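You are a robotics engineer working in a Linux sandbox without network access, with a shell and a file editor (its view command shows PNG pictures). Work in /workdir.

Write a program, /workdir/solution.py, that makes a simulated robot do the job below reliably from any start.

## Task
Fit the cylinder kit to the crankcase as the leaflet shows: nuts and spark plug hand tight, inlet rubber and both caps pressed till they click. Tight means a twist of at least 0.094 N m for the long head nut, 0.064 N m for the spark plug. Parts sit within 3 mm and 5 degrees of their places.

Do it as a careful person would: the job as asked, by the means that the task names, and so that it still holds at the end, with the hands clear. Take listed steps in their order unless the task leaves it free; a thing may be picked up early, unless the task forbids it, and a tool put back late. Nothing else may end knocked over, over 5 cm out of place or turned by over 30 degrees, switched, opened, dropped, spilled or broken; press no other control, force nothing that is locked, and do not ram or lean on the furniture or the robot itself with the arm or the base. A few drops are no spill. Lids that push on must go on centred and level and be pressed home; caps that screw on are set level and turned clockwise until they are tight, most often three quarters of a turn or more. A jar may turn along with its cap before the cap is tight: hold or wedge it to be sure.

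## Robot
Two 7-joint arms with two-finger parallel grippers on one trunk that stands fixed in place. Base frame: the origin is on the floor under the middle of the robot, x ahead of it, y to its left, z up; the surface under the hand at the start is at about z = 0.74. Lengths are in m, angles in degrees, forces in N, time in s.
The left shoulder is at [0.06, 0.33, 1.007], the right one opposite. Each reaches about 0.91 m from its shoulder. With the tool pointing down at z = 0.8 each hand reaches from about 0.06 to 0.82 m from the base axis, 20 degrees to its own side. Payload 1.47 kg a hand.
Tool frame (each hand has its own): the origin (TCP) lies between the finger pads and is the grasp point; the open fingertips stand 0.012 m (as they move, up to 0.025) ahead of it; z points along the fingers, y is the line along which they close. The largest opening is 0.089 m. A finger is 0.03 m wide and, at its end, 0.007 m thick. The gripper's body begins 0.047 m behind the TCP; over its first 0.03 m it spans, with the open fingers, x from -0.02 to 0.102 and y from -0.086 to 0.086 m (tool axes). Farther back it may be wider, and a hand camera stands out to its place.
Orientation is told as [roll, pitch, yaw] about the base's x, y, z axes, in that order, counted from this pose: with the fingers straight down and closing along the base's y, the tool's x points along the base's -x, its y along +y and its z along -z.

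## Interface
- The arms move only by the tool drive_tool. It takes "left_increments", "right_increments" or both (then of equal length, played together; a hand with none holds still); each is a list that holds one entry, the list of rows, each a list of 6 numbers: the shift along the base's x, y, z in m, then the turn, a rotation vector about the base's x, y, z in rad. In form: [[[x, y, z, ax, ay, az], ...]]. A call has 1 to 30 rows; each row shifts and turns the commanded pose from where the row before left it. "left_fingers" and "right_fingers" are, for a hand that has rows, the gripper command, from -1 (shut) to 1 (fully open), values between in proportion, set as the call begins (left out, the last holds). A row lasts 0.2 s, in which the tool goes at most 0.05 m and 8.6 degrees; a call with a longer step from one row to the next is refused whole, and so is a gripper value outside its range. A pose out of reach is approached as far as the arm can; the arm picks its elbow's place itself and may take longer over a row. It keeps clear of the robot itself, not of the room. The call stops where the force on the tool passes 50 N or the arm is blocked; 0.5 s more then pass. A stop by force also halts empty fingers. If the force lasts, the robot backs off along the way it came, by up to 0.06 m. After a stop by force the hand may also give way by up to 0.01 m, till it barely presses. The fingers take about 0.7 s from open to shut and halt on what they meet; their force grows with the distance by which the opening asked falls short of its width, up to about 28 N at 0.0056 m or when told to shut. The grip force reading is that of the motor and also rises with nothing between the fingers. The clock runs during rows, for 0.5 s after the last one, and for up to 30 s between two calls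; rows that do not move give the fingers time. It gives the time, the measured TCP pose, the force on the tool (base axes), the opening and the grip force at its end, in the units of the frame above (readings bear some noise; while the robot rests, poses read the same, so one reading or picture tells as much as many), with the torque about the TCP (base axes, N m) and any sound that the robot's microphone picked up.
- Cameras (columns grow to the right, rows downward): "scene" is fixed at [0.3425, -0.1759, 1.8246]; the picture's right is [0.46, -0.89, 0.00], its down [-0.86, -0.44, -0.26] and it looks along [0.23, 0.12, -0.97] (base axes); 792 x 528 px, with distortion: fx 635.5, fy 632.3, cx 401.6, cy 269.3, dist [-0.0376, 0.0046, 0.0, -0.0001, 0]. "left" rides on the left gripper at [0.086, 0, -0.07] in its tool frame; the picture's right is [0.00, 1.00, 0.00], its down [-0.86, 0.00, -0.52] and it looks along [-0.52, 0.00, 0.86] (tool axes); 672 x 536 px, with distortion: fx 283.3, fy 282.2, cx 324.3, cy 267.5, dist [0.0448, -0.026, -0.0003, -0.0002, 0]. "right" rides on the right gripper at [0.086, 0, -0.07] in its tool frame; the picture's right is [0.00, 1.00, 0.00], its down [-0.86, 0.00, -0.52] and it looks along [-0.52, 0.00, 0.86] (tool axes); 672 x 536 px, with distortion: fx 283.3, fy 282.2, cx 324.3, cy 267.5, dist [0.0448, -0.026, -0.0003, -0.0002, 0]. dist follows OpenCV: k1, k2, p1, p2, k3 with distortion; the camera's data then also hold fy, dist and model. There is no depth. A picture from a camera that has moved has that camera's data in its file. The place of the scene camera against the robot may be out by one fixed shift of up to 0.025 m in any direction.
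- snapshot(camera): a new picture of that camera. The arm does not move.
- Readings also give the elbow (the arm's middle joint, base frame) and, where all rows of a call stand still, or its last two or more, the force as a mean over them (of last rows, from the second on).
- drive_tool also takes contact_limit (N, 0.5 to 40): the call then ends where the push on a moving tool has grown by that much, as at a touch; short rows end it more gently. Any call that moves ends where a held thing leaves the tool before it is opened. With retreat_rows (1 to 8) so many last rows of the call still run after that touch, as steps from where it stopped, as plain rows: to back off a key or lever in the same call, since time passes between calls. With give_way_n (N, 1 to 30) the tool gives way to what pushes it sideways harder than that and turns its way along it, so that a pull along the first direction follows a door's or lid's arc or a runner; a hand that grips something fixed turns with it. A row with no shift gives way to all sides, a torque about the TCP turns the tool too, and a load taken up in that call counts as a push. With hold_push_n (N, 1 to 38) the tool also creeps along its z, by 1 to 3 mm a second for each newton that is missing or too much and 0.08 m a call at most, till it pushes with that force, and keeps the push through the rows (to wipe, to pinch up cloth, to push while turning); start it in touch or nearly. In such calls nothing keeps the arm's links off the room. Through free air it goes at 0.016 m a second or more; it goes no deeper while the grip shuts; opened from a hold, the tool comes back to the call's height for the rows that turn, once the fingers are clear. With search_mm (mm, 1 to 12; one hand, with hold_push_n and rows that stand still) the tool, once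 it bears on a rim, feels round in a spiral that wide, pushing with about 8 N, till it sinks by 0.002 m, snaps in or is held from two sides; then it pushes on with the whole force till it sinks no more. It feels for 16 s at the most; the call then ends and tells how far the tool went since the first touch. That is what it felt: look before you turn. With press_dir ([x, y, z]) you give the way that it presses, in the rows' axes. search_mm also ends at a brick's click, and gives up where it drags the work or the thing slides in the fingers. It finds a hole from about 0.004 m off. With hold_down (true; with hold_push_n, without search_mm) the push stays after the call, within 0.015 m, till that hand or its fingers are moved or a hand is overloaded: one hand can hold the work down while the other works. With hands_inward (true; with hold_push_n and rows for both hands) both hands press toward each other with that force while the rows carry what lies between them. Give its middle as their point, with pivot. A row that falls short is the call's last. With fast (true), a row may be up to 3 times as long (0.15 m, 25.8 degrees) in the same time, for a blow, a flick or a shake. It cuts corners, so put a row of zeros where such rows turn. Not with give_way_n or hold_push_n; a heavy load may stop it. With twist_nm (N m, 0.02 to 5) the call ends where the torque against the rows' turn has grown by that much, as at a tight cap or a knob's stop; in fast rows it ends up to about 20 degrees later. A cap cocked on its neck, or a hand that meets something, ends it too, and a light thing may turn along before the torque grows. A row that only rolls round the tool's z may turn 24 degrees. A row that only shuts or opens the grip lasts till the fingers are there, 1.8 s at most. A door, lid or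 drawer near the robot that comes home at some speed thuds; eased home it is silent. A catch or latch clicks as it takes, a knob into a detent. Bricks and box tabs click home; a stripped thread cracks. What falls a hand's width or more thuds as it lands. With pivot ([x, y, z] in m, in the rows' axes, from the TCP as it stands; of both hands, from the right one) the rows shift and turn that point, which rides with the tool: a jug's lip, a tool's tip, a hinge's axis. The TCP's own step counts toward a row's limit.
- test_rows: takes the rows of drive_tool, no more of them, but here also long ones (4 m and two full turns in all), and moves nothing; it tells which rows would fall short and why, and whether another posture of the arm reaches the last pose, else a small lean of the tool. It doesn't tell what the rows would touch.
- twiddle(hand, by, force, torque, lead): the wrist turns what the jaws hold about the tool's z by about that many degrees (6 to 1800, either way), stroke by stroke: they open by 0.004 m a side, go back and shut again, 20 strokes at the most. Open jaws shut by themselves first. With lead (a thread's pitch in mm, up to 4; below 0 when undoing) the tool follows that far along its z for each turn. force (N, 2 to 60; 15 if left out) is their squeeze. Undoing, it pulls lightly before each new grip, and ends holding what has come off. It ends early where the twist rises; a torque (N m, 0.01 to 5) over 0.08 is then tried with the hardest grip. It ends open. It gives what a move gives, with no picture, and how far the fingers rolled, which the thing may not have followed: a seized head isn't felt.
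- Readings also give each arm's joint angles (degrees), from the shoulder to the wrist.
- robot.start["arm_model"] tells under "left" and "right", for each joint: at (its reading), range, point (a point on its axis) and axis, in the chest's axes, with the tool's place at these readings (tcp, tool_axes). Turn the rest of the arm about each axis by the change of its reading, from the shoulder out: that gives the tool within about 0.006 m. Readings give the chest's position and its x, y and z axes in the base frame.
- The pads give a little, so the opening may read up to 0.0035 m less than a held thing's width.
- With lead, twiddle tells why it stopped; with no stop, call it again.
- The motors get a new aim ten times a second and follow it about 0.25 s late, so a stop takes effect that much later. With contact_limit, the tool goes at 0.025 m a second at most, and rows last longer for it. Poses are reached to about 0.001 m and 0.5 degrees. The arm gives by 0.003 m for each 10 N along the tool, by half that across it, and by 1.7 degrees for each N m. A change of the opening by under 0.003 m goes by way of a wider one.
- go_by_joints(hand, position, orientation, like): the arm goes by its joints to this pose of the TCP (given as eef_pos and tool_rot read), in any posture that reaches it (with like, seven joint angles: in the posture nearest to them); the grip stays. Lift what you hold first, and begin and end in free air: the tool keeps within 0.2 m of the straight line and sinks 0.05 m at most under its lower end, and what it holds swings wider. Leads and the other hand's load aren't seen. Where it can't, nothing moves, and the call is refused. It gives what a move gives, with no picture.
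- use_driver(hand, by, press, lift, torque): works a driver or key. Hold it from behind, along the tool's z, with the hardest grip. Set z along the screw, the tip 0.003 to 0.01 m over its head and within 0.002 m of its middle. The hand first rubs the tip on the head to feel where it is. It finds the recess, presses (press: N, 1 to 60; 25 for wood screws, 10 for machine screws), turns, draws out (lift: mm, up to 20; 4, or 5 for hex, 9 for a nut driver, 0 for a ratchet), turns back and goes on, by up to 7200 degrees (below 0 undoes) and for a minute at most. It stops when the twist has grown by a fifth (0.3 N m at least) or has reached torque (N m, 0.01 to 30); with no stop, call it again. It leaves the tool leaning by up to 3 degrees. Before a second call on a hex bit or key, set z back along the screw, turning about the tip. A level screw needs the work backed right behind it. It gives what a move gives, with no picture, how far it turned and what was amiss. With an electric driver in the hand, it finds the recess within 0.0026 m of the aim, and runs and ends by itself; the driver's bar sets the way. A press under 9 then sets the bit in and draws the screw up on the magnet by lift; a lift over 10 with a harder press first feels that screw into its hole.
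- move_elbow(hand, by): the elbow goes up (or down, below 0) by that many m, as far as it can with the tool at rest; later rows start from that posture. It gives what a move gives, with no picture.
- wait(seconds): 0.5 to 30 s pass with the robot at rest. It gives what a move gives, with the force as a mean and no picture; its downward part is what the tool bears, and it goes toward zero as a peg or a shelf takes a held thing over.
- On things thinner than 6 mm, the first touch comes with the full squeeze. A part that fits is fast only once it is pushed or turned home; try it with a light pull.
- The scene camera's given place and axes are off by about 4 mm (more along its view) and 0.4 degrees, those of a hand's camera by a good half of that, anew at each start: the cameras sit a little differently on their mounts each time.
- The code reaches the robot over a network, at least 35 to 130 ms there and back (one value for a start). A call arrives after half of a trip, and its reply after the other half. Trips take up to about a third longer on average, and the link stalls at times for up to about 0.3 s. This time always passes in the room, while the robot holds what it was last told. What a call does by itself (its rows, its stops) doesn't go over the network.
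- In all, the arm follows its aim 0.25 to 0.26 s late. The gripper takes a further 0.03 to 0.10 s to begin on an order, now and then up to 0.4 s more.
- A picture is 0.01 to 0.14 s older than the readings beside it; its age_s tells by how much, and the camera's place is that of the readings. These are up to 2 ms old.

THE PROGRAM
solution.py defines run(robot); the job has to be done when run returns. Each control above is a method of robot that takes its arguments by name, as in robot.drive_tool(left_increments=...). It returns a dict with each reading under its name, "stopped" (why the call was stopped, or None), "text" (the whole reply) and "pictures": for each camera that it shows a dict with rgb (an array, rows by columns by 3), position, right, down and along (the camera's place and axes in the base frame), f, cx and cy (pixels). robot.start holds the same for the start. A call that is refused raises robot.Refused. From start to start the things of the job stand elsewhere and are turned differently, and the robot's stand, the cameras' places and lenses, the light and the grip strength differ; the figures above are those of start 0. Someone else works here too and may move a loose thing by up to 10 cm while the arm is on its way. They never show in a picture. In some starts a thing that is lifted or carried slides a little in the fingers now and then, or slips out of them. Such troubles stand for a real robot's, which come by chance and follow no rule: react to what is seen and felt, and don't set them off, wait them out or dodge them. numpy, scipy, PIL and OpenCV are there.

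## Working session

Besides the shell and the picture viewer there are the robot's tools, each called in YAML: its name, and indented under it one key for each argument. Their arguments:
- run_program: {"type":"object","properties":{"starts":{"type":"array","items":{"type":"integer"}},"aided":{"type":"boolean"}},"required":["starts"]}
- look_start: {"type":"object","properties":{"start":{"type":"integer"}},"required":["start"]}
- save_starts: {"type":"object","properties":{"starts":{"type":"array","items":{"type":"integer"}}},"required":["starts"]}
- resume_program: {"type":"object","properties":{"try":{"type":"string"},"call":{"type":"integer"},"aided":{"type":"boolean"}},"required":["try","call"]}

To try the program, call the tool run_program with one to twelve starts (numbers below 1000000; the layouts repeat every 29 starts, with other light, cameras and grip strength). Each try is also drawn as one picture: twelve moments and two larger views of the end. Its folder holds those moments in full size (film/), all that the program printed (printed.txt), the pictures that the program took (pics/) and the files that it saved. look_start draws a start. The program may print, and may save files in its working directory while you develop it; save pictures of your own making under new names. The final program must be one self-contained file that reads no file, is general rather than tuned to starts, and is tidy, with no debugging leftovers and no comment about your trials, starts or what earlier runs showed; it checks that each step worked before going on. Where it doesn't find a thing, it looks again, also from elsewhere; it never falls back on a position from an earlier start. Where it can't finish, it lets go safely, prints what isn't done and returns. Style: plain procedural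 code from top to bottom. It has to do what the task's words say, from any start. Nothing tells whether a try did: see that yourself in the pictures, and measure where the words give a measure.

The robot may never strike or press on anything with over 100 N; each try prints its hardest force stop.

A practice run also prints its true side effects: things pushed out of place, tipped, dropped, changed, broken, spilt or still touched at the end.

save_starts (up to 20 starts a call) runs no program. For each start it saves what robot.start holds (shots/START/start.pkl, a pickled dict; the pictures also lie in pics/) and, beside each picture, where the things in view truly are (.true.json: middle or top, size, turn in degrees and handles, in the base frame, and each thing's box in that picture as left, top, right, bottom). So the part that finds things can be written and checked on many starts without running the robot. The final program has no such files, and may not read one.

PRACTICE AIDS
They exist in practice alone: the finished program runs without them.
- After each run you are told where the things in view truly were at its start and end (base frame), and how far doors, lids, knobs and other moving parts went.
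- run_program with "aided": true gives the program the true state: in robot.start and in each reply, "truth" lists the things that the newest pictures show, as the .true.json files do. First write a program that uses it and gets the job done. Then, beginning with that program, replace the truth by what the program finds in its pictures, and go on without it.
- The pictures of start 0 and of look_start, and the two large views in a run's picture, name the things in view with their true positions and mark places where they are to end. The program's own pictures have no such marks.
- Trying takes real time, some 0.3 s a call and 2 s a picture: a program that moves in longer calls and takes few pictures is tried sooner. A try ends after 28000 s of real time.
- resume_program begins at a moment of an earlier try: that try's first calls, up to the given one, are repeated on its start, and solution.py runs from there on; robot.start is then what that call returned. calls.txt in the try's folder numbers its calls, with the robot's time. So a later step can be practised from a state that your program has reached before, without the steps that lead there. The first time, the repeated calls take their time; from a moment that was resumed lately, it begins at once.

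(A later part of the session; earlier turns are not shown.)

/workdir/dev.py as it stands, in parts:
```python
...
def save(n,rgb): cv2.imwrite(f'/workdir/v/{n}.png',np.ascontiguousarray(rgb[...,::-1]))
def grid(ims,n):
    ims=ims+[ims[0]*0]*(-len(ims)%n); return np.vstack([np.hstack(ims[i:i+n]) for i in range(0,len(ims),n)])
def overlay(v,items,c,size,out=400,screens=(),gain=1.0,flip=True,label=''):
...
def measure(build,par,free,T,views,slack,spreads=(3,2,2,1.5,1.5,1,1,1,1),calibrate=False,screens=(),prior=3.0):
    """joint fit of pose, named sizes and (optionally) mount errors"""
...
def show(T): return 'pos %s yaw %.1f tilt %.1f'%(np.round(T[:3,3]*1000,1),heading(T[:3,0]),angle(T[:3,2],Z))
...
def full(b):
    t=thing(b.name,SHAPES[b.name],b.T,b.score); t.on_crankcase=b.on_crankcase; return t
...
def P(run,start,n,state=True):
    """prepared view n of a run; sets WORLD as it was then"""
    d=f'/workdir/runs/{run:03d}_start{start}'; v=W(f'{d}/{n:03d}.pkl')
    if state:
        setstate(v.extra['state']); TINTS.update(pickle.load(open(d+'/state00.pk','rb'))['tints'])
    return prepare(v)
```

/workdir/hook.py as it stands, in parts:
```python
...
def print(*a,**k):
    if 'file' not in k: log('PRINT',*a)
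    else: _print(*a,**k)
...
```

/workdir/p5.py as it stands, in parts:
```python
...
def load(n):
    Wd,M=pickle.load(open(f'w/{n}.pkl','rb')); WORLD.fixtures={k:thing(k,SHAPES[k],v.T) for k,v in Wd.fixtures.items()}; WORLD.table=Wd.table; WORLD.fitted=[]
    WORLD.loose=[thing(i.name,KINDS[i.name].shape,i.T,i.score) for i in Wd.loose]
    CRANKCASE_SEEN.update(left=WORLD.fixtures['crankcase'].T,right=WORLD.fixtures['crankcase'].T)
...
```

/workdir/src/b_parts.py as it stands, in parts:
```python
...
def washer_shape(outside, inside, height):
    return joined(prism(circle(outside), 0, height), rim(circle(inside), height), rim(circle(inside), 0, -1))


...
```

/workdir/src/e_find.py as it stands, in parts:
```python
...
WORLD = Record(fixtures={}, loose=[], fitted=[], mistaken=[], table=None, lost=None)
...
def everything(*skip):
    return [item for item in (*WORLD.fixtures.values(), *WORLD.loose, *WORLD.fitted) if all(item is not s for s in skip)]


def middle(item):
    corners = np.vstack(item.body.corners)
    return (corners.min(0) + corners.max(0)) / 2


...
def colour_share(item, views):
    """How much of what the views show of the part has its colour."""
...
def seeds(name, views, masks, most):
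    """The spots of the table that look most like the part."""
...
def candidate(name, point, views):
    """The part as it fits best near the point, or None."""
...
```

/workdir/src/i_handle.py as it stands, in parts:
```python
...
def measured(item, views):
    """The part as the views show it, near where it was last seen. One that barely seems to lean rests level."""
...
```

```bash
cd /workdir && cat src/j_insert.py src/k_main.py; cat hook.py x9.py dev.py lg.py
```

```text
# ---------------------------------------------------------------- putting a part in

HOVER = 12 * MM                                                # how far over its first touch a part is lined up


def seat_of(step, hand, view=None):
    """The part's place as that hand measures it: on the crankcase, in line with the part that guides it."""
    crankcase = CRANKCASE_SEEN[hand]
    guide = next((item for item in WORLD.fitted if item.name == step.guide), None)
    if not guide:
        return crankcase @ step.seat
    T = crankcase @ guide.on_crankcase
    if view:
        screens = [*screens_for(T[:3, 3], guide), *placed(LOAD[hand].item.shape, held(hand)).hulls]
        T = fit(guide.shape, T, [view], (0.3, 0.3, 0.05, 0.05, 0.05, 0.5), (2, 1.5, 1, 1), screens).T
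    return shifted(crankcase @ step.seat, (T[:3, 3] - crankcase[:3, 3]) * [1, 1, 0])


def feel_in(hand, push):
    """Feels round for the hole under a part that bears on a rim; tells whether the part is then held in it."""
    return 'sank' in (drive(hand, 3 * STILL, hold_push_n=max(push, 4), search_mm=3, press_dir=[0, 0, -1]) or '')


def sink(hand, step, seat, rise):
    """Lowers the part till it is that far over its seat or bears there, feeling its way where it catches.
    Tells whether it is in."""
    height = lambda: held(hand)[2, 3] - seat[2, 3]
    end = rise if rise and not step.thread else rise - 2.5 * MM
    far_enough = max(rise + (2.8 if step.clicks else 1.1) * MM, min(step.drop, step.entry - 4 * MM))
    for _ in range(3):
        for level, pace, more in ((step.entry - 4 * MM, MM, 0), (end + 0.018, 2.5 * MM, 5), (end, MM, 2)):
            depth = height() - max(level, end)
            if depth > 0.5 * MM and lower(hand, depth, step.push + more, pace):
                break
        if height() < far_enough:
            return True
        before, caught = height(), feel_in(hand, step.push)
        if height() < far_enough or height() > before - MM:
            break
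    return height() < max(far_enough, step.entry + (1 if caught else -3) * MM)


def centre_over(hand, seat, play):
    """Bobs the hand until the part comes to rest right over its seat."""
    for _ in range(8):
        miss = (seat - held(hand))[:3, 3] * [1, 1, 0]
        if np.linalg.norm(miss) > play:
            drive(hand, [np.r_[0.4 * miss + 1.5 * MM * Z, 0, 0, 0], np.r_[-1.5 * MM * Z, 0, 0, 0]] + STILL)


def screw_in(hand, thread):
    """Turns the part until the twist is reached. One that gets tight far too soon is taken off again."""
    rolled = 0
    for _ in range(5):
        reply = call('twiddle', hand=hand, by=1800, lead=thread.pitch, force=15, torque=thread.twist)
        rolled += reply['fingers rolled']
        if 'torque asked for' in (reply['stopped'] or ''):
            if rolled / 360 * thread.pitch * MM > 3.5 * MM:
                return True
            call('twiddle', hand=hand, by=-min(rolled + 720, 1800), lead=-thread.pitch, force=25)
            raise Trouble('the thread did not run freely')
    return False


def click_home(hand, clicks, pushes):
    """Presses harder and harder until so many parts have clicked, or the fingers slide. Tells whether they have."""
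    start = tool(hand)[2, 3]
    for push in pushes:
        if ROBOT.clicks < clicks and tool(hand)[2, 3] > start - 8 * MM:
            bear_down(hand, push)
    return ROBOT.clicks >= clicks


def put_in(step, plan):
    """Takes the held part to its place and fits it. Tells whether it was felt or heard to be fast there."""
    hand, load = plan.hand, LOAD[plan.hand]
    spin = inverse(step.seat) @ plan.leave.T
    travel(hand, shifted(seat_of(step, hand) @ spin, (step.entry + HOVER) * Z) @ inverse(load.T))
    seat = seat_of(step, hand, check_load(hand)) @ spin
    if angle((load.T @ load.hold.tool)[:3, 2], Z) > (4 if step.thread else 10):
        raise Trouble(f'the {step.name} has swung between the fingers')
    line_up(hand, shifted(seat, (step.entry + 2 * MM) * Z) @ inverse(load.T), (HOVER - 2 * MM) * Z, contact_limit=6)
    if not sink(hand, step, seat, step.thread.start if step.thread else plan.leave.rise):
        raise Trouble(f'the {step.name} does not go in')
    if step.play or plan.leave.rise > step.entry:
        centre_over(hand, seat, step.play or 0.4 * MM)
    fast = screw_in(hand, step.thread) if step.thread else click_home(hand, step.clicks, (6, 9, 12, 14, 17))
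    let_go(hand)
    return fast


def press_home(step, item, clicks):
    """Presses the part from above with shut fingers until so many parts have clicked."""
    top = np.vstack(item.shape.corners)[:, 2].max() / MM
    presses = hold(0, top) + hold(0, top, (12, 20, 30, 40), 15)
    ways = ways_in(step, for_both_hands(presses), item)
    if not ways:
        raise Trouble(f'the {step.name} cannot be pressed from above')
    hand, i = min(ways, key=lambda key: ways[key].cost)
    touch = seat_of(step, hand) @ inverse(step.seat) @ ways[hand, i].T @ presses[i].tool
    use(hand)
    travel(hand, shifted(touch, 0.025 * Z), 0)
    line_up(hand, shifted(touch, 6 * MM * Z), 0.019 * Z, contact_limit=4)
    lower(hand, 8 * MM, 3)
    click_home(hand, clicks, (6, 10, 14, 18, 22, 26))
    lift(hand, 0.025)


def sighted(step, seat, views):
    """The best fit of the part at or over its place."""
    kind, screens = KINDS[step.name], screens_for(seat[:3, 3])
    heights = np.arange(0, min(step.entry, 12 * MM) + MM, 3 * MM)
    guesses = [shifted(seat, height * Z) @ pose(axes=turn(Z, yaw))
               for height in heights for yaw in ((0, 20, 40) if step.thread else (0,))]
    return max((fit(kind.shape, T, views, (0.5, 0.5, 2, 3, 3, 4), (2, 1.5, 1, 1, 1), screens) for T in guesses),
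               key=lambda found: found.evidence)


def seated(step, found, seat):
    high = abs(found.T[2, 3] - seat[2, 3]) > (2.5 if step.thread else 2) * MM
    return found.score > 0.18 and not high and angle(found.T[:3, 2], Z) < 4.5


def inspect(step, hand):
    """Looks at the part's place: from where the hand is and, as long as there is doubt, from other sides."""
    seat, kind = seat_of(step, hand), KINDS[step.name]
    points = carry(seat, kind.shape.edges[::len(kind.shape.edges) // 60 + 1, :3])
    views = [prepare(photograph(hand))]
    found = sighted(step, seat, views)
    for yaw, sure in ((bearings(hand, tool(hand))[5], 0.4), (190, 0.18)):
        if not seated(step, found, seat) or found.score < sure:
            views += close_views(hand, points, yaw, 0.17, elevations=(55, 70, 45, 35))
            found = sighted(step, seat, views)
    home = seated(step, found, seat) or found.score > 0.3 and 0 < found.T[2, 3] - seat[2, 3] < step.proud
    T = pose([*found.T[:2, 3], seat[2, 3]], turn(Z, heading(found.T[:3, 0]))) if home else found.T
    item = thing(step.name, kind.shape, T, found.score)
    item.seated, item.on_crankcase = home, inverse(CRANKCASE_SEEN[hand]) @ T
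    return item
# ---------------------------------------------------------------- the job

def press_all():
    """Presses again on the fitted parts that click, as long as a click is missing. Tells whether none is."""
    tops = {tuple(step.seat[:2, 3]): (step, item) for step, item in zip(STEPS, WORLD.fitted) if step.clicks}
    clicks = max([step.clicks for step, _ in tops.values()], default=0)
    for step, item in reversed(tops.values()):
        if ROBOT.clicks < clicks:
            with suppress(Trouble):
                press_home(step, item, clicks)
    return ROBOT.clicks >= clicks


def confirm(step, hand, fast):
    """Tells whether the part is home. One that is at its place but not home counts as loose again."""
    item = inspect(step, hand)
    if item.seated and (fast or not step.thread and item.score > 0.3):
        WORLD.fitted.append(item)
        if step.clicks:
            press_all()
        return True
    if item.score > 0.25:
        WORLD.loose.append(item)
    else:
        WORLD.lost = hand, item.T[:3, 3]
    return False


def carry_out(plan, tried):
    """Looks at the part if the hand has yet to, else moves it. Tells whether it is then fitted."""
    step = step_for(plan.item)
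    try:
        if not seen_by(plan.hand, plan.item):
            look_closely(plan.item, plan.hand, bearings(plan.hand, plan.take.T @ plan.hold.tool)[5])
            return False
        tried[plan.key] += 1
        take_up(plan)
        if plan.direct:
            return confirm(step, plan.hand, put_in(step, plan))
        set_down(plan.hand, plan.leave.T)
        return False
    except Trouble:
        tried[plan.hand] += 1
        raise


def free_up(items, tried):
    """For parts that offer no hold: takes a closer look at one, or moves what is in its way."""
    for item in items:
        if not item.views:
            return look_closely(item, min(SHOULDER, key=lambda hand: bearings(hand, item.T)[0]), 180)
    plan = best_plan([other for item in items for other in in_the_way(item)], tried)
    if not plan:
        tried['attempts'] += 4
        for item in items:
            item.views = []
        raise Trouble('there is no hold for it')
    carry_out(plan, tried)


def advance(step, tried):
    """Does the next thing that the step needs; tells whether that completed it."""
    if WORLD.lost:
        (hand, point), WORLD.lost = WORLD.lost, None
        if np.linalg.norm((point - seat_of(step, hand)[:3, 3])[:2]) < 0.03 and confirm(step, hand, False):
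            return True
        WORLD.lost = None
        if missing(step.name):
            look_round(hand, point)
    items = [item for item in WORLD.loose if item.name == step.name]
    if not items:
        tried['attempts'] += 4
        return search(step.name)
    plan = best_plan(items, tried)
    return carry_out(plan, tried) if plan else free_up(items, tried)


def clear_engine(tried):
    """Sets aside a part that the engine would shut in; tells whether there is none left."""
    plan = best_plan(filter(shut_in, WORLD.loose), tried)
    return not plan or carry_out(plan, tried)


def persist(what, attempt, most=24):
    """Repeats the attempt until it tells that it is done, and tidies up after each trouble."""
    tried = Counter()
    while tried['attempts'] < most:
        tried['attempts'] += 1
        try:
            if attempt(tried):
                return True
        except Trouble as trouble:
            print(f'{what}: {trouble}; trying again')
            free_hands()
    return False


def fit_part(step):
    if not persist(step.name, partial(advance, step)):
        raise Trouble(f'the {step.name} could not be fitted')


def run(robot):
    ROBOT.link, ROBOT.now = robot, robot.start
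    try:
        take_stand()
        survey()
        persist('making room', clear_engine, 8)
        for step in STEPS:
            fit_part(step)
        if not press_all():
            print('Not done: the inlet rubber or a cap was not heard to click.')
    except Trouble as trouble:
        print(f'Stopped: {trouble}. Not fitted:', ', '.join(step.name for step in STEPS[len(WORLD.fitted):]))
    for hand in SHOULDER:
        with suppress(Trouble):
            travel(hand, parking(hand))

# ---- development hooks (not part of the solution)
import pickle, time, re
np.set_printoptions(precision=1,suppress=True,linewidth=200)
DEV=Record(f=None,n=0,tag='',save=True,calls=0)
def log(*a):
    if DEV.f is None: DEV.f=open('log.txt','w')
    print('%4.0f'%(ROBOT.now.get('clock',0) if ROBOT.now else 0),*a,file=DEV.f,flush=True)
def show(T): return '%s y%.0f t%.1f'%(np.round(T[:3,3]*1000,1),heading(T[:3,0]),angle(T[:3,2],Z))
def mmdeg(d): return d*np.repeat([1000,57.3],3)
def _wrap(name):
    def deco(f):
        orig=globals()[name]; globals()[name]=lambda *a,**k: f(orig,*a,**k)
    return deco
def _bare(i): return Record(name=i.name,T=i.T,score=i.score,on_crankcase=getattr(i,'on_crankcase',None))
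def _state():
    return dict(fixtures={k:_bare(v) for k,v in WORLD.fixtures.items()},loose=[_bare(i) for i in WORLD.loose],fitted=[_bare(i) for i in WORLD.fitted],table=WORLD.table,mount=dict(MOUNT_ERROR),seen=dict(CRANKCASE_SEEN),tints=dict(TINTS),calls=DEV.calls)
@_wrap('photograph')
def _(o,hand):
    view=o(hand); DEV.n+=1; DEV.calls+=1; view.name='%03d'%DEV.n
    ok,jpg=cv2.imencode('.png',view.rgb.astype(np.uint8),[cv2.IMWRITE_PNG_COMPRESSION,1]); L=LOAD[hand]
    st=_state(); st.pop('tints')
    pickle.dump(dict(png=jpg,hand=hand,given=view.given,focal=view.focal,centre=view.centre,dist=view.dist,width=opening(hand),mount=MOUNT_ERROR[hand],tag=DEV.tag,state=st,load=L and (L.item.name,L.T,L.hold)),open(view.name+'.pkl','wb'))
    return view
@_wrap('call')
def _(o,control,**a):
    DEV.calls+=1; open('last.txt','w').write('%s %d %s %s'%(time.ctime(),DEV.calls,control,a))
    try: return o(control,**a)
    finally:
        t=ROBOT.now['text']; st=ROBOT.now['stopped']; h=re.findall(r'heard: [^\n]*',t)
        if h or (st and 'as much as was asked' not in st and 'search_mm' not in a and control!='twiddle'): log('   !',control,h,(st or '')[:110])
        if control=='twiddle': log('   twiddle',ROBOT.now.get('fingers rolled'),ROBOT.now.get('strokes'),(st or '')[:70],'z %.1f'%((tool(a['hand'])[2,3]-DECK)*1000))
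@_wrap('travel')
def _(o,hand,goal,width=None):
    try: o(hand,goal,width)
    finally:
        j,st,el,wr=posture(hand,tool(hand)); e=np.array(ROBOT.now[hand+'_elbow'])-el; m=difference(goal,tool(hand))
        if np.linalg.norm(e)>0.12 or ROBOT.now['stopped'] or not arrived(hand,goal):
            log('   travel',hand,(goal[:3,3]*1000).round(),'miss',mmdeg(m),'elbow off %.0f'%(np.linalg.norm(e)*1000),np.array(ROBOT.now[hand+'_joint angles']).round(),j.round())
@_wrap('survey')
def _(o):
    o(); log('survey',' '.join('%s %.2f'%(k[:5],v.score) for k,v in WORLD.fixtures.items()),'|',' '.join('%s %.0f'%(i.name.split()[-1][:4],i.score*100) for i in WORLD.loose),'| missing',[n for n in KINDS if missing(n)],'| L-R',mmdeg(difference(CRANKCASE_SEEN['left'],CRANKCASE_SEEN['right']))[[0,1,2,5]])
@_wrap('search')
def _(o,name):
    n=DEV.n; o(name); log('  search',name,'views',n+1,DEV.n,'missing',[n for n in KINDS if missing(n)])
@_wrap('look_round')
def _(o,hand,point):
    n=DEV.n; o(hand,point); log('  search near views',n+1,DEV.n,'missing',[n for n in KINDS if missing(n)])
@_wrap('fit_part')
def _(o,step):
    k=[i for i,s in enumerate(STEPS) if s is step][0]; log('==',k,step.name,'call',DEV.calls); pickle.dump(_state(),open('state%02d.pk'%k,'wb')); o(step)
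@_wrap('look_closely')
def _(o,item,hand,yaw):
    o(item,hand,yaw); new=[i for i in WORLD.loose if i.name==item.name][-1:]
    log('  look',item.name[-6:],hand[0],'#%d'%DEV.n,'was %.2f'%item.score,*['now %.2f %s moved %s'%(i.score,show(i.T),(middle(i)-middle(item))*1000) for i in new],'LOST' if WORLD.lost else '')
@_wrap('still_there')
def _(o,item,view,screens):
    DEV.still=rated(item.name, fit(item.shape, item.T, [view], (0.3,) * 6, (1.5, 1), screens), [view]).score; return o(item,view,screens)
@_wrap('take_up')
def _(o,plan):
    DEV.still=-1; h=plan.hand; tl=lambda T: angle((T@plan.hold.tool)[:3,2],-Z)
    log('  plan',h[0],'hold',plan.key[1],'cost %.1f tilt %.0f>%.0f'%(plan.cost,tl(plan.take.T),tl(plan.leave.T)),'rise %.0f'%(plan.leave.rise*1e3) if plan.direct else 'STAGE '+show(plan.leave.T))
    try: o(plan)
    finally:
        L=LOAD[h]; log('  take #%d still %.2f w %.1f'%(DEV.n,DEV.still,opening(h)*1000),*(['shift',(L.origin[:3,3]-plan.take.T[:3,3])*1000,'off',mmdeg(difference(L.T@L.hold.tool,np.eye(4)))[[0,2,4]]] if L else []))
@_wrap('check_load')
def _(o,hand):
    a=LOAD[hand].T; v=o(hand)
    if a is not LOAD[hand].T: log('  load #%d SLID'%DEV.n,mmdeg(difference(LOAD[hand].T,a))[[0,1,2,4]],'w %.1f'%(opening(hand)*1000))
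    return v
@_wrap('seat_of')
def _(o,step,hand,view=None):
    T=o(step,hand,view)
    if view:
        DEV.seat=T
    return T
def _where(hand):
    return '%s F %s'%((held(hand)[:3,3]-DEV.seat[:3,3])*1000,force(hand)) if LOAD[hand] and hasattr(DEV,'seat') else ''
@_wrap('lower')
def _(o,hand,depth,push,pace=MM):
    r=o(hand,depth,push,pace); log('   lower %.0f'%(depth*1000),'STOP' if r else '',_where(hand)); return r
@_wrap('feel_in')
def _(o,hand,push):
    r=o(hand,push); log('   feel',_where(hand),(ROBOT.now['stopped'] or '')[30:70]); return r
@_wrap('centre_over')
def _(o,hand,seat,play):
    n=DEV.calls; o(hand,seat,play); log('   centre',DEV.calls-n,_where(hand))
@_wrap('press_home')
def _(o,step,item,n):
    log('  PRESS',step.name,ROBOT.clicks,n)
    try: o(step,item,n)
    except Trouble as t: log('  PRESS FAILED',t); raise
@_wrap('bear_down')
def _(o,hand,push):
    z=tool(hand)[2,3]; o(hand,push); log('   bear',push,'dz %.1f'%((tool(hand)[2,3]-z)*1000),_where(hand) or force(hand),'clicks',ROBOT.clicks)
@_wrap('sighted')
def _(o,step,seat,views):
    f=o(step,seat,views); log('  sight #%d n%d %.2f'%(DEV.n,len(views),f.score),(f.T[:3,3]-seat[:3,3])*1000,'tilt %.1f'%angle(f.T[:3,2],Z),'ok' if seated(step,f,seat) else 'NOT SEATED'); return f
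@_wrap('put_in')
def _(o,step,plan):
    r=o(step,plan)
    if not r: log('  NOT FAST')
    return r
_print=print
def print(*a,**k):
    if 'file' not in k: log('PRINT',*a)
    else: _print(*a,**k)
def restore(path):
    s=pickle.load(open(path,'rb')); shapes={'crankcase':CRANKCASE,'left board':LEFT_BOARD,'right board':RIGHT_BOARD,'leaflet':LEAFLET,**{k:v.shape for k,v in KINDS.items()}}
    def full(b):
        t=thing(b.name,shapes[b.name],b.T,b.score); t.on_crankcase=b.on_crankcase; return t
    WORLD.fixtures={k:full(v) for k,v in s['fixtures'].items()}; WORLD.loose=list(map(full,s['loose'])); WORLD.fitted=list(map(full,s['fitted'])); WORLD.table=s['table']
    MOUNT_ERROR.update(s['mount']); CRANKCASE_SEEN.update(s['seen']); TINTS.update(s['tints']); DEV.calls=s['calls']

# ---- dev batch: short nut threads, provoked drops, go on after a failed step
import random
NDROPS=(0,0)
for _s in STEPS:
    if _s.name=='nut': _s.seat=shifted(_s.seat,4.9*MM*Z); _s.entry-=4.9*MM; _s.thread=Record(pitch=1,twist=.15,start=1*MM)
@_wrap('screw_in')
def _(o,hand,thread):
    if thread.pitch!=1: return o(hand,thread)
    call('twiddle',hand=hand,by=360,lead=1,force=15,torque=.15); return True
@_wrap('take_stand')
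def _(o):
    DEV.rng=r=random.Random(str(ROBOT.now['left_eef_pos'])+str(ROBOT.now['right_eef_pos'])+str(os.getpid()))
    DEV.drop=set(r.sample([2,4,6,8],NDROPS[0])+r.sample([0,1,3,5,10,12,14,15,16,17,18],NDROPS[1])); log('will drop',DEV.drop); o()
import os
@_wrap('take_up')
def _(o,plan):
    o(plan); k=len(WORLD.fitted); h=plan.hand
    if k in DEV.drop and plan.direct:
        DEV.drop.discard(k); here=tool(h); d=(WORLD.fixtures['crankcase'].T-here)[:3,3]*[1,1,0]
        T=shifted(here,d*DEV.rng.uniform(.1,.55)+DEV.rng.uniform(.02,.1)*Z)
        T=shifted(T,max(0,.012-headroom(skyline(15),T,hand_points(h,WIDE)))*Z)
        travel(h,T); log('  DROP',show(held(h))); set_fingers(h,WIDE); raise Trouble('DEV drop')
@_wrap('fit_part')
def _(o,step):
    try: o(step)
    except Trouble as t:
        log('FAILED STEP',step.name)
        if step.name in ('barrel','head'): raise
        for it in [i for i in WORLD.loose if i.name==step.name][:not missing(step.name)]:
            forget(it); WORLD.fixtures['left %d'%len(WORLD.fitted)]=it
        it=thing(step.name,KINDS[step.name].shape,WORLD.fixtures['crankcase'].T@step.seat); it.on_crankcase=step.seat; WORLD.fitted.append(it); WORLD.lost=None
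# development helpers: exec the src pieces into this namespace
import glob,pickle,os,time,sys
for _f in sorted(glob.glob('/workdir/src/[a-y]_*.py')): exec(compile(open(_f).read(),_f,'exec'))
SHAPES={k:v.shape for k,v in KINDS.items()}
np.set_printoptions(precision=4,suppress=True,linewidth=200)
def V(f,hand=None):
    pic,r=pickle.load(open(f,'rb')); h=hand or r.get('hand') or ('left' if 'sl' in f else 'right')
    v=make_view(pic,h); v.r=r; v.pic_given=v.given; v.given=pose(r[h+'_eef_pos'],Rotation.from_euler('xyz',r[h+'_tool_rot'],degrees=True).as_matrix()@np.diag([-1,1,-1.]))@CAMERA_MOUNT; v.name=f.split('/')[-1][:-4]
    v.gripper=gripper_shape(v.given@inverse(CAMERA_MOUNT),r[h+'_width'])
    return v
def save(n,rgb): cv2.imwrite(f'/workdir/v/{n}.png',np.ascontiguousarray(rgb[...,::-1]))
def grid(ims,n):
    ims=ims+[ims[0]*0]*(-len(ims)%n); return np.vstack([np.hstack(ims[i:i+n]) for i in range(0,len(ims),n)])
def overlay(v,items,c,size,out=400,screens=(),gain=1.0,flip=True,label=''):
    c=np.array(c,float); u,w=project(v,c); half=size/2*v.focal[0]/carry(inverse(camera(v)),c)[2]; z=out/2/half
    A=np.float32([[-z,0,z*(u+half)],[0,-z,z*(w+half)]])
    im=cv2.warpAffine(np.clip(255*(v.rgb/255)**(1/gain),0,255).astype(np.uint8),A,(out,out),flags=cv2.INTER_CUBIC)
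    for sh,T in items:
        e=sh.edges[visible_edges(sh,T,v,screens,most=3000)]
        if not len(e): continue
        _,_,off,m=match_edges(v,e,T,1.0)
        uv=project(v,carry(T,e[:,:3]))@A[:,:2].T+A[:,2]
        for p,k in zip(uv,m): cv2.circle(im,tuple(np.round(p*4).astype(int)),3,(0,255,255) if k>0.4 else (255,0,255),-1,cv2.LINE_AA,2)
    cv2.putText(im,getattr(v,'name','')+label,(5,15),0,0.5,(255,255,0),1); return im
def measure(build,par,free,T,views,slack,spreads=(3,2,2,1.5,1.5,1,1,1,1),calibrate=False,screens=(),prior=3.0):
    """joint fit of pose, named sizes and (optionally) mount errors"""
    par=dict(par); p0=dict(par); start=T; hands=sorted({v.hand for v in views}) if calibrate else []
    n=6+len(free)+6*len(hands)
    sig=np.r_[np.array(slack)*np.repeat([MM,np.radians(1)],3),[prior]*len(free),([3*MM]*3+[np.radians(.4)]*3)*len(hands)]
    for sp in spreads:
        sh=build(Record(**par)); D=[(build(Record(**{**par,k:par[k]+1e-5})).edges[:,:3]-sh.edges[:,:3])/1e-5 for k in free]
        H=np.diag(sig**-2.); g=-H@np.concatenate([difference(T,start),[par[k]-p0[k] for k in free]]+[difference(MOUNT_ERROR[h],np.eye(4)) for h in hands]); ms=[];os_=[]
        for v in views:
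            rows=visible_edges(sh,T,v,screens,most=1500); e=sh.edges[rows]
            if not len(e): continue
            pts,nm,off,m=match_edges(v,e,T,sp); pull=nm*v.focal/pts[:,2:]; pull=np.c_[pull,-dot(pull,pts[:,:2])/pts[:,2]]
            w=pull@camera(v)[:3,:3].T; J=np.zeros((len(e),n)); J[:,:3]=w; J[:,3:6]=np.cross(e[:,:3]@T[:3,:3].T,w)
            for i,d in enumerate(D): J[:,6+i]=dot(d[rows]@T[:3,:3].T,w)
            if hands:
                i=6+len(free)+6*hands.index(v.hand); J[:,i:i+6]=np.c_[-pull,-np.cross(pts,pull)]
            W=J.T*m/(2+sp**2); H+=W@J; g+=W@off; ms.append(m); os_.append(off)
        s=np.linalg.solve(H,g); T=nudged(T,s[:6])
        for i,k in enumerate(free): par[k]+=s[6+i]
        for i,h in enumerate(hands): MOUNT_ERROR[h]=nudged(MOUNT_ERROR[h],s[6+len(free)+6*i:][:6])
    sd=np.sqrt(np.diag(np.linalg.inv(H))); m=np.concatenate(ms); o=np.concatenate(os_)
    print('score %.3f rms %.3f'%(m.mean(),np.sqrt((m*o*o).sum()/m.sum())),show(T),' '.join(f'{k}={par[k]:.2f}'+(f'(±{sd[6+i]:.1f})' if sd[6+i]>0.15 else '') for i,k in enumerate(free)))
    for h in hands: print(h,'mount',difference(MOUNT_ERROR[h],np.eye(4))*np.repeat([1000,57.3],3))
    return par,T
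def show(T): return 'pos %s yaw %.1f tilt %.1f'%(np.round(T[:3,3]*1000,1),heading(T[:3,0]),angle(T[:3,2],Z))
def W(f):
    """view saved by hook.py"""
    d=pickle.load(open(f,'rb')); rgb=cv2.imdecode(d['png'],1)
    v=make_view(dict(rgb=rgb,right=X,down=Y,along=Z,position=0*X,f=d['focal'][0],fy=d['focal'][1],cx=d['centre'][0],cy=d['centre'][1],dist=d['dist']),d['hand'])
    v.given=d['given']; v.tool=v.given@inverse(CAMERA_MOUNT); v.gripper=gripper_shape(v.tool,d['width']); v.name=f.split('/')[-1][:-4]; v.mount=d['mount']; v.tag=d.get('tag'); v.extra=d
    return v
SHAPES.update({'crankcase':CRANKCASE,'left board':LEFT_BOARD,'right board':RIGHT_BOARD,'leaflet':LEAFLET})
def full(b):
    t=thing(b.name,SHAPES[b.name],b.T,b.score); t.on_crankcase=b.on_crankcase; return t
def setstate(s):
    WORLD.fixtures={k:full(v) for k,v in s['fixtures'].items()}; WORLD.loose=list(map(full,s['loose'])); WORLD.fitted=list(map(full,s['fitted'])); WORLD.table=s['table']
    MOUNT_ERROR.update(s['mount']); CRANKCASE_SEEN.update(s['seen']); TINTS.update(s.get('tints',{}))
def P(run,start,n,state=True):
    """prepared view n of a run; sets WORLD as it was then"""
    d=f'/workdir/runs/{run:03d}_start{start}'; v=W(f'{d}/{n:03d}.pkl')
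    if state:
        setstate(v.extra['state']); TINTS.update(pickle.load(open(d+'/state00.pk','rb'))['tints'])
    return prepare(v)
# compact view of run logs: python3 lg.py RUN [start...] ; shows only steps with something unusual unless -a
import sys,glob,re,os
args=[a for a in sys.argv[1:] if a[0]!='-']; run=args[0]
for d in sorted(glob.glob(f'runs/{run}_start*'),key=lambda d:int(d.split('start')[1])):
    s=d.split('start')[1]
    if args[1:] and s not in args[1:]: continue
    L=open(d+'/log.txt').read().split('\n'); blocks=[[]]
    for l in L:
        if ' == ' in l: blocks.append([])
        if l: blocks[-1].append(l)
    print(f'##### {s} (layout {int(s)%29}) steps {len(blocks)-1}', '' if len(blocks)<2 else blocks[-1][-1][:5])
    for b in blocks:
        t='\n'.join(b)
        if b is blocks[0]:
            if 'missing []' not in t or len(b)>1 or '-a' in sys.argv: print(t[:700])
        elif '-a' in sys.argv or re.search(r'PRINT|PRESS|pop|thud|crack|NOT FAST|FAILED|travel|search|LOST|! \w+ \[\]',t) or ('NOT SEATED' in b[-1]) or t.count(' plan ')>2 or ('-s' in sys.argv and 'STAGE' in t):
            print('\n'.join(l[:170] for l in (b if len(b)<=40 else b[:30]+['...']+b[-6:])))
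```

```bash
cd /workdir && cat runs/033_start106/log.txt | cut -c1-200 | head -120; cat v1.py; cat p1.py; cat p5.py
```

```text
  95 survey crank 0.67 leafl 0.85 left  0.57 right 0.65 | cap 79 cap 74 rubb 61 bloc 59 barr 63 head 53 wash 82 gask 75 wash 74 wash 74 gask 67 wash 64 dowe 66 dowe 58 nut 52 nut 50 nut 47 nut 44 plug
  95 == 0 dowel call 64
 131   look dowel l #22 was 0.58 now 0.71 [662.3 417.4 740. ] y0 t0.0 moved [ 0.3 -0.2 -0. ] 
 131   plan l hold 3 cost 2.7 tilt 15>15 rise 36
 151   take #23 still 0.57 w 8.4 shift [-0.1  0.   0. ] off [-0.2 -0.2  0.3]
 162    lower 6  [ 0.5 -0.7 96.4] F [ 0.2 -0.3  0. ]
 166    lower 43  [ 0.5 -0.7 52.9] F [-1.7  0.7 -0.3]
 170    lower 17  [ 0.8 -0.3 36.1] F [0.3 0.4 0. ]
 173   sight #25 n1 0.40 [ 0.4 -0.1  6.9] tilt 1.7 NOT SEATED
 183   sight #27 n3 0.45 [ 0.1 -0.1  5.7] tilt 1.0 NOT SEATED
 191   sight #29 n5 0.50 [ 0.  -0.1  0. ] tilt 1.0 ok
 191 == 1 dowel call 108
 206   look dowel l #31 was 0.66 now 0.37 [702.7 167.6 748. ] y-177 t79.1 moved [-2.6  3.8  4.7] 
 206   plan l hold (180, 0) cost 15.9 tilt 0>0 STAGE [572.1 -96.5 744.4] y123 t79.1
 216   take #32 still 0.02 w 24.5
 216 PRINT dowel: the dowel is no longer where it was; trying again
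 233   look dowel l #34 was 0.37 now 0.39 [698.2 153.6 746.5] y-84 t97.7 moved [ 2.5 -6.  -4. ] 
 233   plan l hold (270, 0) cost 17.1 tilt 0>0 STAGE [572.4 -96.4 746.5] y-54 t97.7
 252   take #35 still 0.53 w 16.5
 252 PRINT dowel: the fingers met something on their way to the dowel; trying again
 269   look dowel l #37 was 0.39 now 0.37 [687.2 166.9 750.9] y-178 t100.7 moved [-2.7  5.8  4. ] 
 269   plan l hold (0, 0) cost 17.4 tilt 0>0 STAGE [ 478.3 -101.5  747.3] y-103 t100.7
 279   take #38 still 0.02 w 24.4
 279 PRINT dowel: the dowel is no longer where it was; trying again
 295   look dowel l #40 was 0.37 now 0.42 [698.1 153.9 746.5] y-85 t97.8 moved [ 2.7 -5.5 -4. ] 
 295   plan l hold (270, 0) cost 20.2 tilt 0>0 STAGE [575.  -93.4 746.5] y-25 t97.8
 315   take #41 still 0.46 w 17.3
 315 PRINT dowel: the fingers met something on their way to the dowel; trying again
 331   look dowel l #43 was 0.42 now 0.37 [687.4 166.9 750.9] y-177 t100.5 moved [-2.4  5.6  4. ] 
 331   plan l hold (180, 8) cost 21.6 tilt 8>8 STAGE [575.7 -89.7 747.2] y3 t100.5
 345   take #44 still 0.01 w 23.7
 345 PRINT dowel: the dowel is no longer where it was; trying again
 360   look dowel l #46 was 0.37 now 0.36 [687.1 166.9 750.6] y-176 t98.4 moved [-0.3 -0.2 -0. ] 
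 360   plan l hold (180, 8) cost 24.5 tilt 8>8 STAGE [537.3 -12.4 746.7] y49 t98.4
 375   take #47 still 0.03 w 24.5
 375 PRINT dowel: the dowel is no longer where it was; trying again
 390   look dowel l #49 was 0.36 now 0.33 [687.  166.9 750.5] y-176 t99.0 moved [-0.1  0.2 -0.1] 
 390   plan l hold (180, 0) cost 28.1 tilt 0>0 STAGE [447.8 152.5 746.8] y124 t99.0
 413   take #50 still 0.33 w 24.1
 413 PRINT dowel: the fingers missed the dowel; trying again
 427   look dowel l #52 was 0.33 now 0.33 [687.2 167.  750.3] y-177 t99.8 moved [ 0.2  0.  -0.3] 
 427   plan l hold (0, 0) cost 32.2 tilt 0>0 STAGE [ 478.3 -101.5  747. ] y-102 t99.8
 436   take #53 still 0.02 w 24.9
 436 PRINT dowel: the dowel is no longer where it was; trying again
 454   look dowel l #55 was 0.33 now 0.34 [687.3 167.1 750.6] y-176 t98.6 moved [0.1 0.1 0.5] 
 454   plan l hold (180, 8) cost 36.8 tilt 8>8 STAGE [575.7 -89.8 746.7] y4 t98.6
 468   take #56 still 0.10 w 23.5
 468 PRINT dowel: the dowel is no longer where it was; trying again
 482   look dowel l #58 was 0.34 now 0.29 [697.7 156.9 744.4] y88 t82.2 moved [ 2.9 -2.7 -4. ] 
 482   plan l hold (90, 0) cost 41.2 tilt 0>0 STAGE [538.8 -14.2 744.4] y-152 t82.2
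 500   take #59 still 0.32 w 17.3
 500 PRINT dowel: the fingers met something on their way to the dowel; trying again
 509   look dowel l #61 was 0.29 now 0.36 [698.2 153.8 744.5] y-85 t90.0 moved [-0.1 -3.  -1. ] 
 509   plan l hold (270, 8) cost 47.9 tilt 8>8 STAGE [528.5 110.2 744.5] y-85 t90.0
 530   take #62 still 0.49 w 8.3 shift [ 0.1  1.9 -0. ] off [1.8 0.7 0. ]
 540    lower 8 STOP [-149.1   83.6  -80.9] F [0.8 0.4 1.3]
 564   look dowel r #65 was 1.00 now 0.43 [528.3 108.2 746.4] y-74 t97.4 moved [-0.  -1.   0.9] 
 564   plan r hold (0, 0) cost 15.3 tilt 0>0 STAGE [539.  -21.2 746.4] y-14 t97.4
 584   take #66 still 0.20 w 16.1 shift [ 0.   0.4 -2. ] off [ 0.3  1.2 -0.2]
 596    lower 8  [-138.8  -48.2  -81.1] F [-1.   0.1  0.7]
# python3 v1.py run start views... : whole pictures with the world model drawn in
from dev import *
def whole(v,scale=1,gain=1.3,items=None):
    im=np.clip(255*(v.rgb/255)**(1/gain),0,255).astype(np.uint8)[::-1,::-1].copy(); h,w=im.shape[:2]
    for it in items or everything():
        e=it.shape.edges[visible_edges(it.shape,it.T,v,most=1500)]
        for p in project(v,carry(it.T,e[:,:3])) if len(e) else []:
            im[int(h-1-p[1]+.5),int(w-1-p[0]+.5)]=(255,0,255) if it.name in WORLD.fixtures else (0,255,255)
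    cv2.putText(im,v.name,(5,15),0,0.5,(255,255,0),1)
    return cv2.resize(im,None,fx=scale,fy=scale,interpolation=cv2.INTER_AREA)
if __name__=='__main__':
    run,start=map(int,sys.argv[1:3]); ns=list(map(int,sys.argv[3:])); vs=[P(run,start,n) for n in ns]
    if ns[-1]<17: setstate(pickle.load(open(f'runs/{run:03d}_start{start}/state00.pk','rb')))
    save('a',grid([whole(v,1 if len(vs)<5 else .7) for v in vs],2 if len(vs)<5 else 3))
# planner dry run on w/N.pkl
from dev import *
def load(s):
    Wd,M=pickle.load(open(f'w/{s}.pkl','rb')); WORLD.fixtures,WORLD.table,WORLD.fitted=Wd.fixtures,Wd.table,[]
    WORLD.loose=[thing(i.name,KINDS[i.name].shape,i.T) for i in Wd.loose]
    for n,i in enumerate(WORLD.loose):
        T,lean=settled(i)
        if lean<(7 if KINDS[i.name].size<.03 else 2.5): WORLD.loose[n]=thing(i.name,i.shape,T)
def tilt(T,h): return angle((T@h.tool)[:3,2],-Z)
def do(p):
    forget(p.item); h=p.hold
    o='%s%.1f'%(p.hand[0].upper(),p.cost)+('*' if type(p.key[1]) is tuple else '')+('/%.0f,%.0f'%(tilt(p.take.T,h),tilt(p.leave.T,h)) if max(tilt(p.take.T,h),tilt(p.leave.T,h))>9 else '')
    if p.direct: return o+('^%.0f'%(p.leave.rise*1e3) if p.leave.rise>0 else '')
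    WORLD.loose.append(thing(p.item.name,p.item.shape,p.leave.T)); return o+'>'
if __name__=='__main__':
  for s in map(int,sys.argv[1:]):
    load(s); t=time.time(); out=[]
    for hop in range(4):
        p=best_plan(filter(shut_in,WORLD.loose),Counter())
        if not p: break
        out.append('EARLY[%s]%s'%(p.item.name,do(p)))
    for st in STEPS:
        k=KINDS[st.name]; o=st.name.split()[-1][:3]+':'
        for hop in range(5):
            items=[i for i in WORLD.loose if i.name==st.name]; p=best_plan(items,Counter())
            if not p:
                p=best_plan([b for i in items for b in in_the_way(i)],Counter())
                if p: o+='[%s]'%p.item.name
            if not p:
                o+='FAIL' if items else '-'; forget(items[0] if items else None); break
            o+=do(p)
            if p.direct: break
        else: forget(next(i for i in WORLD.loose if i.name==st.name))
        WORLD.fitted.append(thing(st.name,k.shape,WORLD.fixtures['crankcase'].T@st.seat)); out+=[o] if '>' in o or not p or p.cost>4 else []
    print(s,'%.0fs'%(time.time()-t),' '.join(out),flush=True)
from dev import *
def load(n):
    Wd,M=pickle.load(open(f'w/{n}.pkl','rb')); WORLD.fixtures={k:thing(k,SHAPES[k],v.T) for k,v in Wd.fixtures.items()}; WORLD.table=Wd.table; WORLD.fitted=[]
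    WORLD.loose=[thing(i.name,KINDS[i.name].shape,i.T,i.score) for i in Wd.loose]
    CRANKCASE_SEEN.update(left=WORLD.fixtures['crankcase'].T,right=WORLD.fixtures['crankcase'].T)
def upto(k):
    for s in STEPS[len(WORLD.fitted):k]:
        for it in [i for i in WORLD.loose if i.name==s.name][:1]: forget(it)
        t=thing(s.name,KINDS[s.name].shape,WORLD.fixtures['crankcase'].T@s.seat); t.on_crankcase=s.seat; WORLD.fitted.append(t)
if __name__=='__main__':
    load(87); upto(2); maps=reliefs(everything()); C=WORLD.fixtures['crankcase'].T
    for pitch in (25,30,35,40,45):
        print(pitch,end=': ')
        for aside in (0,6,12):
            for h in hold(61,-2.5,[pitch],11,aside):
                tools=C@spun(STEPS[2].seat,90)@h.tool; print(aside,(1-room(maps,tools,h.width)[0]*1000).round().astype(int),end=' ')
        print()
```

```bash
cd /workdir && export OMP_NUM_THREADS=1 OPENBLAS_NUM_THREADS=1; cat > g1.py <<'E'
from dev import *
st=pickle.load(open('runs/033_start106/state01.pk','rb'))
ims=[]
for n in (30,31,32,33,34,35,64,65):
    v=P(33,106,n); 
    c=[0.698,0.163,0.744] if n<60 else [0.528,0.11,0.744]
    it=[i for i in (full(b) for b in st['loose']) if i.name=='dowel']
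    ims.append(overlay(v,[],c,0.06,360,gain=1.3))
print([show(i.T) for i in it])
save('a',grid(ims,4))
E
python3 g1.py
```

```text
['pos [696.5 171.2 745.2] yaw 104.1 tilt 92.6']
```

View /workdir/v/a.png

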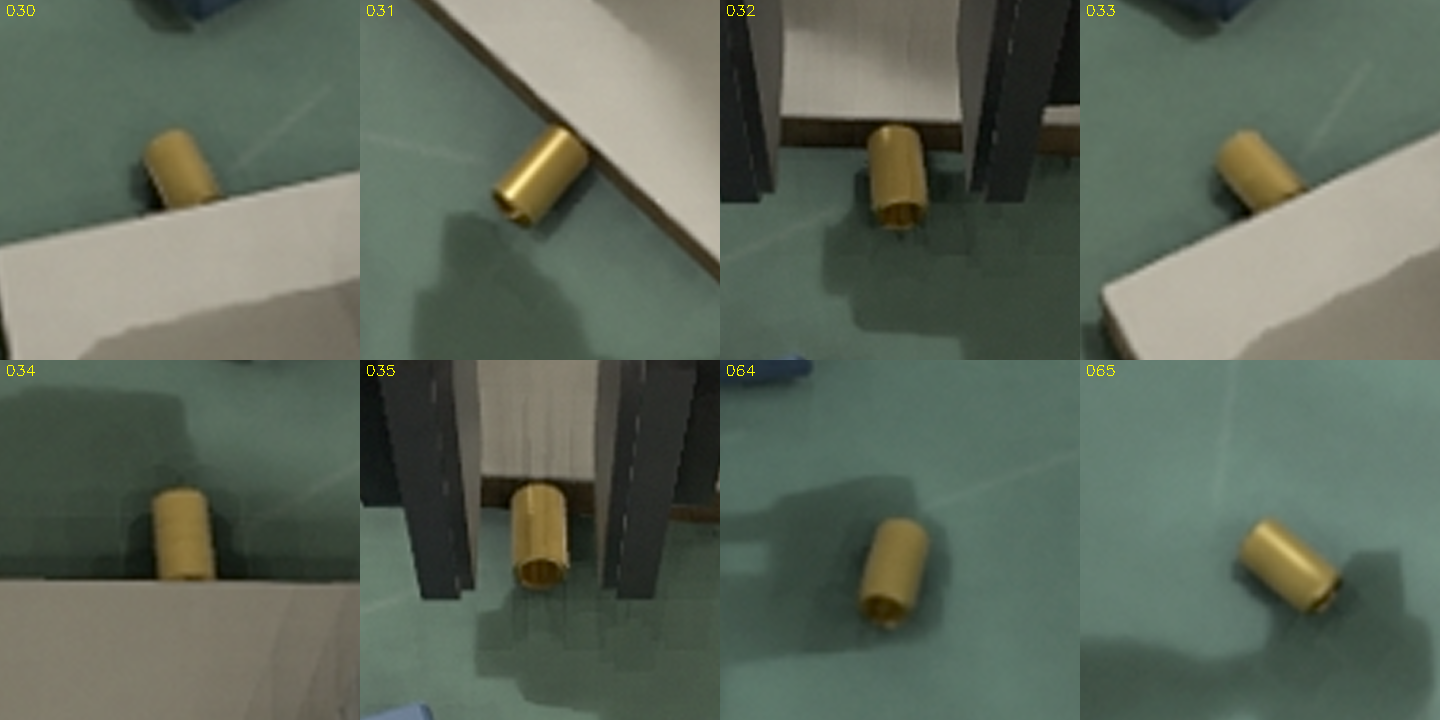

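```bash
cd /workdir && export OMP_NUM_THREADS=1 OPENBLAS_NUM_THREADS=1; cat > g2.py <<'E'
from dev import *
st=pickle.load(open('runs/033_start106/state01.pk','rb'))
def sh(i): return '%.2f mid %s axis %s'%(i.score,(middle(i)*1000).round(1),i.T[:3,2].round(2))
ims=[]
old=screens_for
def new(point,skip=None):
    return old(point,skip)+[i.body.hulls[0] for i in everything() if i.name.endswith('board')]
for pair in ((30,31),(33,34),(64,65)):
  for name,f in (('old',old),('new',new)):
    screens_for=f
    vs=[P(33,106,n) for n in pair]
    item=[i for i in WORLD.loose if i.name=='dowel'][0] if pair[0]>60 else [full(b) for b in st['loose'] if b.name=='dowel'][0]
    WORLD.loose=[i for i in WORLD.loose if i.name!='dowel']
    a=measured(item,vs); b=candidate('dowel',middle(item),vs); c=measured(b,vs)
    print(pair,name,'start',sh(item),'\n  meas',sh(a),'\n  cand',sh(b),'\n  cand2',sh(c))
    if name=='new': ims+=[overlay(v,[(a.shape,a.T)],middle(item),0.04,360,screens_for(middle(item)),gain=1.3) for v in vs]
save('a',grid(ims,3))
E
python3 g2.py
```

```text
(30, 31) old start 0.66 mid [697.6 163.5 744.8] axis [ 0.15 -0.99 -0.05] 
  meas 0.35 mid [697.3 163.5 744.5] axis [ 0.08 -1.    0.  ] 
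  cand 0.32 mid [697.9 163.5 744.6] axis [-0.04 -1.    0.02] 
  cand2 0.33 mid [697.8 163.5 744.5] axis [-0.05 -1.    0.  ]
(30, 31) new start 0.66 mid [697.6 163.5 744.8] axis [ 0.15 -0.99 -0.05] 
  meas 0.35 mid [697.3 163.5 744.5] axis [ 0.08 -1.    0.  ] 
  cand 0.32 mid [697.9 163.5 744.6] axis [-0.04 -1.    0.02] 
  cand2 0.33 mid [697.8 163.5 744.5] axis [-0.05 -1.    0.  ]
(33, 34) old start 0.66 mid [697.6 163.5 744.8] axis [ 0.15 -0.99 -0.05] 
  meas 0.32 mid [697.5 162.4 744.5] axis [ 0.1  -0.99 -0.  ] 
  cand 0.34 mid [697.6 162.7 744.7] axis [-0.04  1.   -0.04] 
  cand2 0.33 mid [697.5 161.9 744.5] axis [-0.08  1.   -0.  ]
(33, 34) new start 0.66 mid [697.6 163.5 744.8] axis [ 0.15 -0.99 -0.05] 
  meas 0.32 mid [697.5 162.4 744.5] axis [ 0.1  -0.99 -0.  ] 
  cand 0.34 mid [697.6 162.7 744.7] axis [-0.04  1.   -0.04] 
  cand2 0.33 mid [697.5 161.9 744.5] axis [-0.08  1.   -0.  ]
(64, 65) old start 1.00 mid [527.6 117.  744.6] axis [-0.06  1.    0.  ] 
  meas 0.39 mid [527.7 116.  744.5] axis [-0.06  1.   -0.  ] 
  cand 0.42 mid [527.7 116.1 745.1] axis [-0.13  0.99 -0.08] 
  cand2 0.43 mid [527.6 115.9 745.4] axis [-0.09  0.99 -0.13]
(64, 65) new start 1.00 mid [527.6 117.  744.6] axis [-0.06  1.    0.  ] 
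  meas 0.39 mid [527.7 116.  744.5] axis [-0.06  1.   -0.  ] 
  cand 0.42 mid [527.7 116.1 745.1] axis [-0.13  0.99 -0.08] 
  cand2 0.43 mid [527.6 115.9 745.4] axis [-0.09  0.99 -0.13]
```

View /workdir/v/a.png

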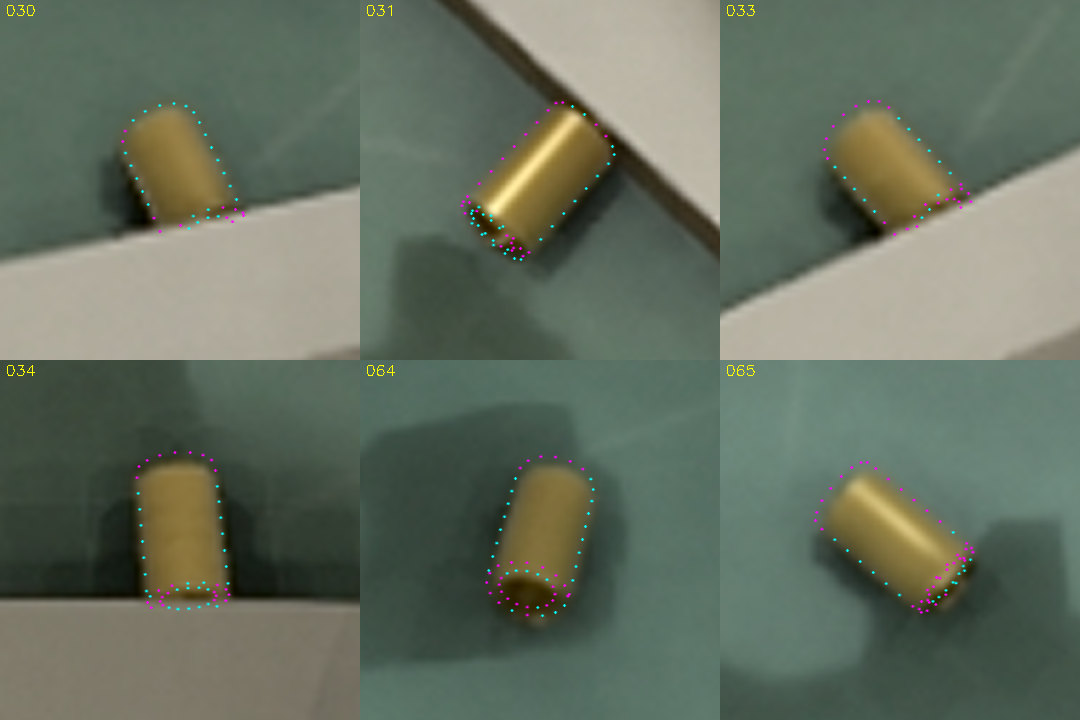

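```bash
cd /workdir && export OMP_NUM_THREADS=1 OPENBLAS_NUM_THREADS=1; cat > g3.py <<'E'
from dev import *
st=pickle.load(open('runs/033_start106/state01.pk','rb'))
def sh(i): return '%.2f mid %s axis %s'%(i.score,(middle(i)*1000).round(1),i.T[:3,2].round(2))
o=rated
def rated(name,found,views):
    it=o(name,found,views); print('     fit %.2f ev %.1f colour %.2f lift %.1f'%(found.score,found.evidence,colour_share(it,views),(it.T[2,3]-found.T[2,3])*1e3),sh(it)); return it
for pair in ((30,31),(33,34),(36,37),(64,65)):
    vs=[P(33,106,n) for n in pair]
    item=[i for i in WORLD.loose if i.name=='dowel'][0] if pair[0]>60 else [full(b) for b in st['loose'] if b.name=='dowel'][0]
    WORLD.loose=[i for i in WORLD.loose if i.name!='dowel']
    print(pair); a=measured(item,vs)
    for spot in seeds('dowel', vs, list(map(unexplained, vs)), 5):
        c=candidate('dowel',spot,vs); print('  seed',(spot*1000).round()); c and measured(c,vs)
vs=[P(33,106,n) for n in (30,31,32,33,34,35)]
item=[full(b) for b in st['loose'] if b.name=='dowel'][0]
measure(lambda p: washer_shape(p.d,p.i,p.h),dict(d=9,i=6.2,h=15.6),['d','i','h'],item.T,vs,(3,3,3,5,5,5),screens=[WORLD.fixtures['left board'].body.hulls[0]])
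vs=[P(33,106,n) for n in (64,65,66)]
item=[i for i in WORLD.loose if i.name=='dowel'][0]
measure(lambda p: washer_shape(p.d,p.i,p.h),dict(d=9,i=6.2,h=15.6),['d','i','h'],item.T,vs,(3,3,3,5,5,5))
E
python3 g3.py
```

```text
(30, 31)
  seed [699. 164. 757.]
  seed [702. 176. 757.]
(33, 34)
  seed [699. 167. 757.]
  seed [ 723. -103.  757.]
  seed [ 723. -121.  757.]
  seed [696. 155. 757.]
  seed [774. 218. 757.]
(36, 37)
  seed [699. 164. 757.]
  seed [702. 176. 757.]
  seed [732. 257. 757.]
  seed [702. 152. 757.]
(64, 65)
  seed [528. 116. 757.]
  seed [ 549. -124.  757.]
  seed [ 618. -112.  757.]
  seed [ 597. -124.  757.]
  seed [ 486. -124.  757.]
score 0.655 rms 0.465 pos [696.8 171.5 743.7] yaw -163.4 tilt 89.8 d=8.71(±0.2) i=8.05(±0.5) h=15.84(±0.3)
score 0.610 rms 0.567 pos [528.8 108.6 744.2] yaw -71.5 tilt 96.9 d=7.55(±0.4) i=7.09(±1.0) h=15.09(±0.3)
```

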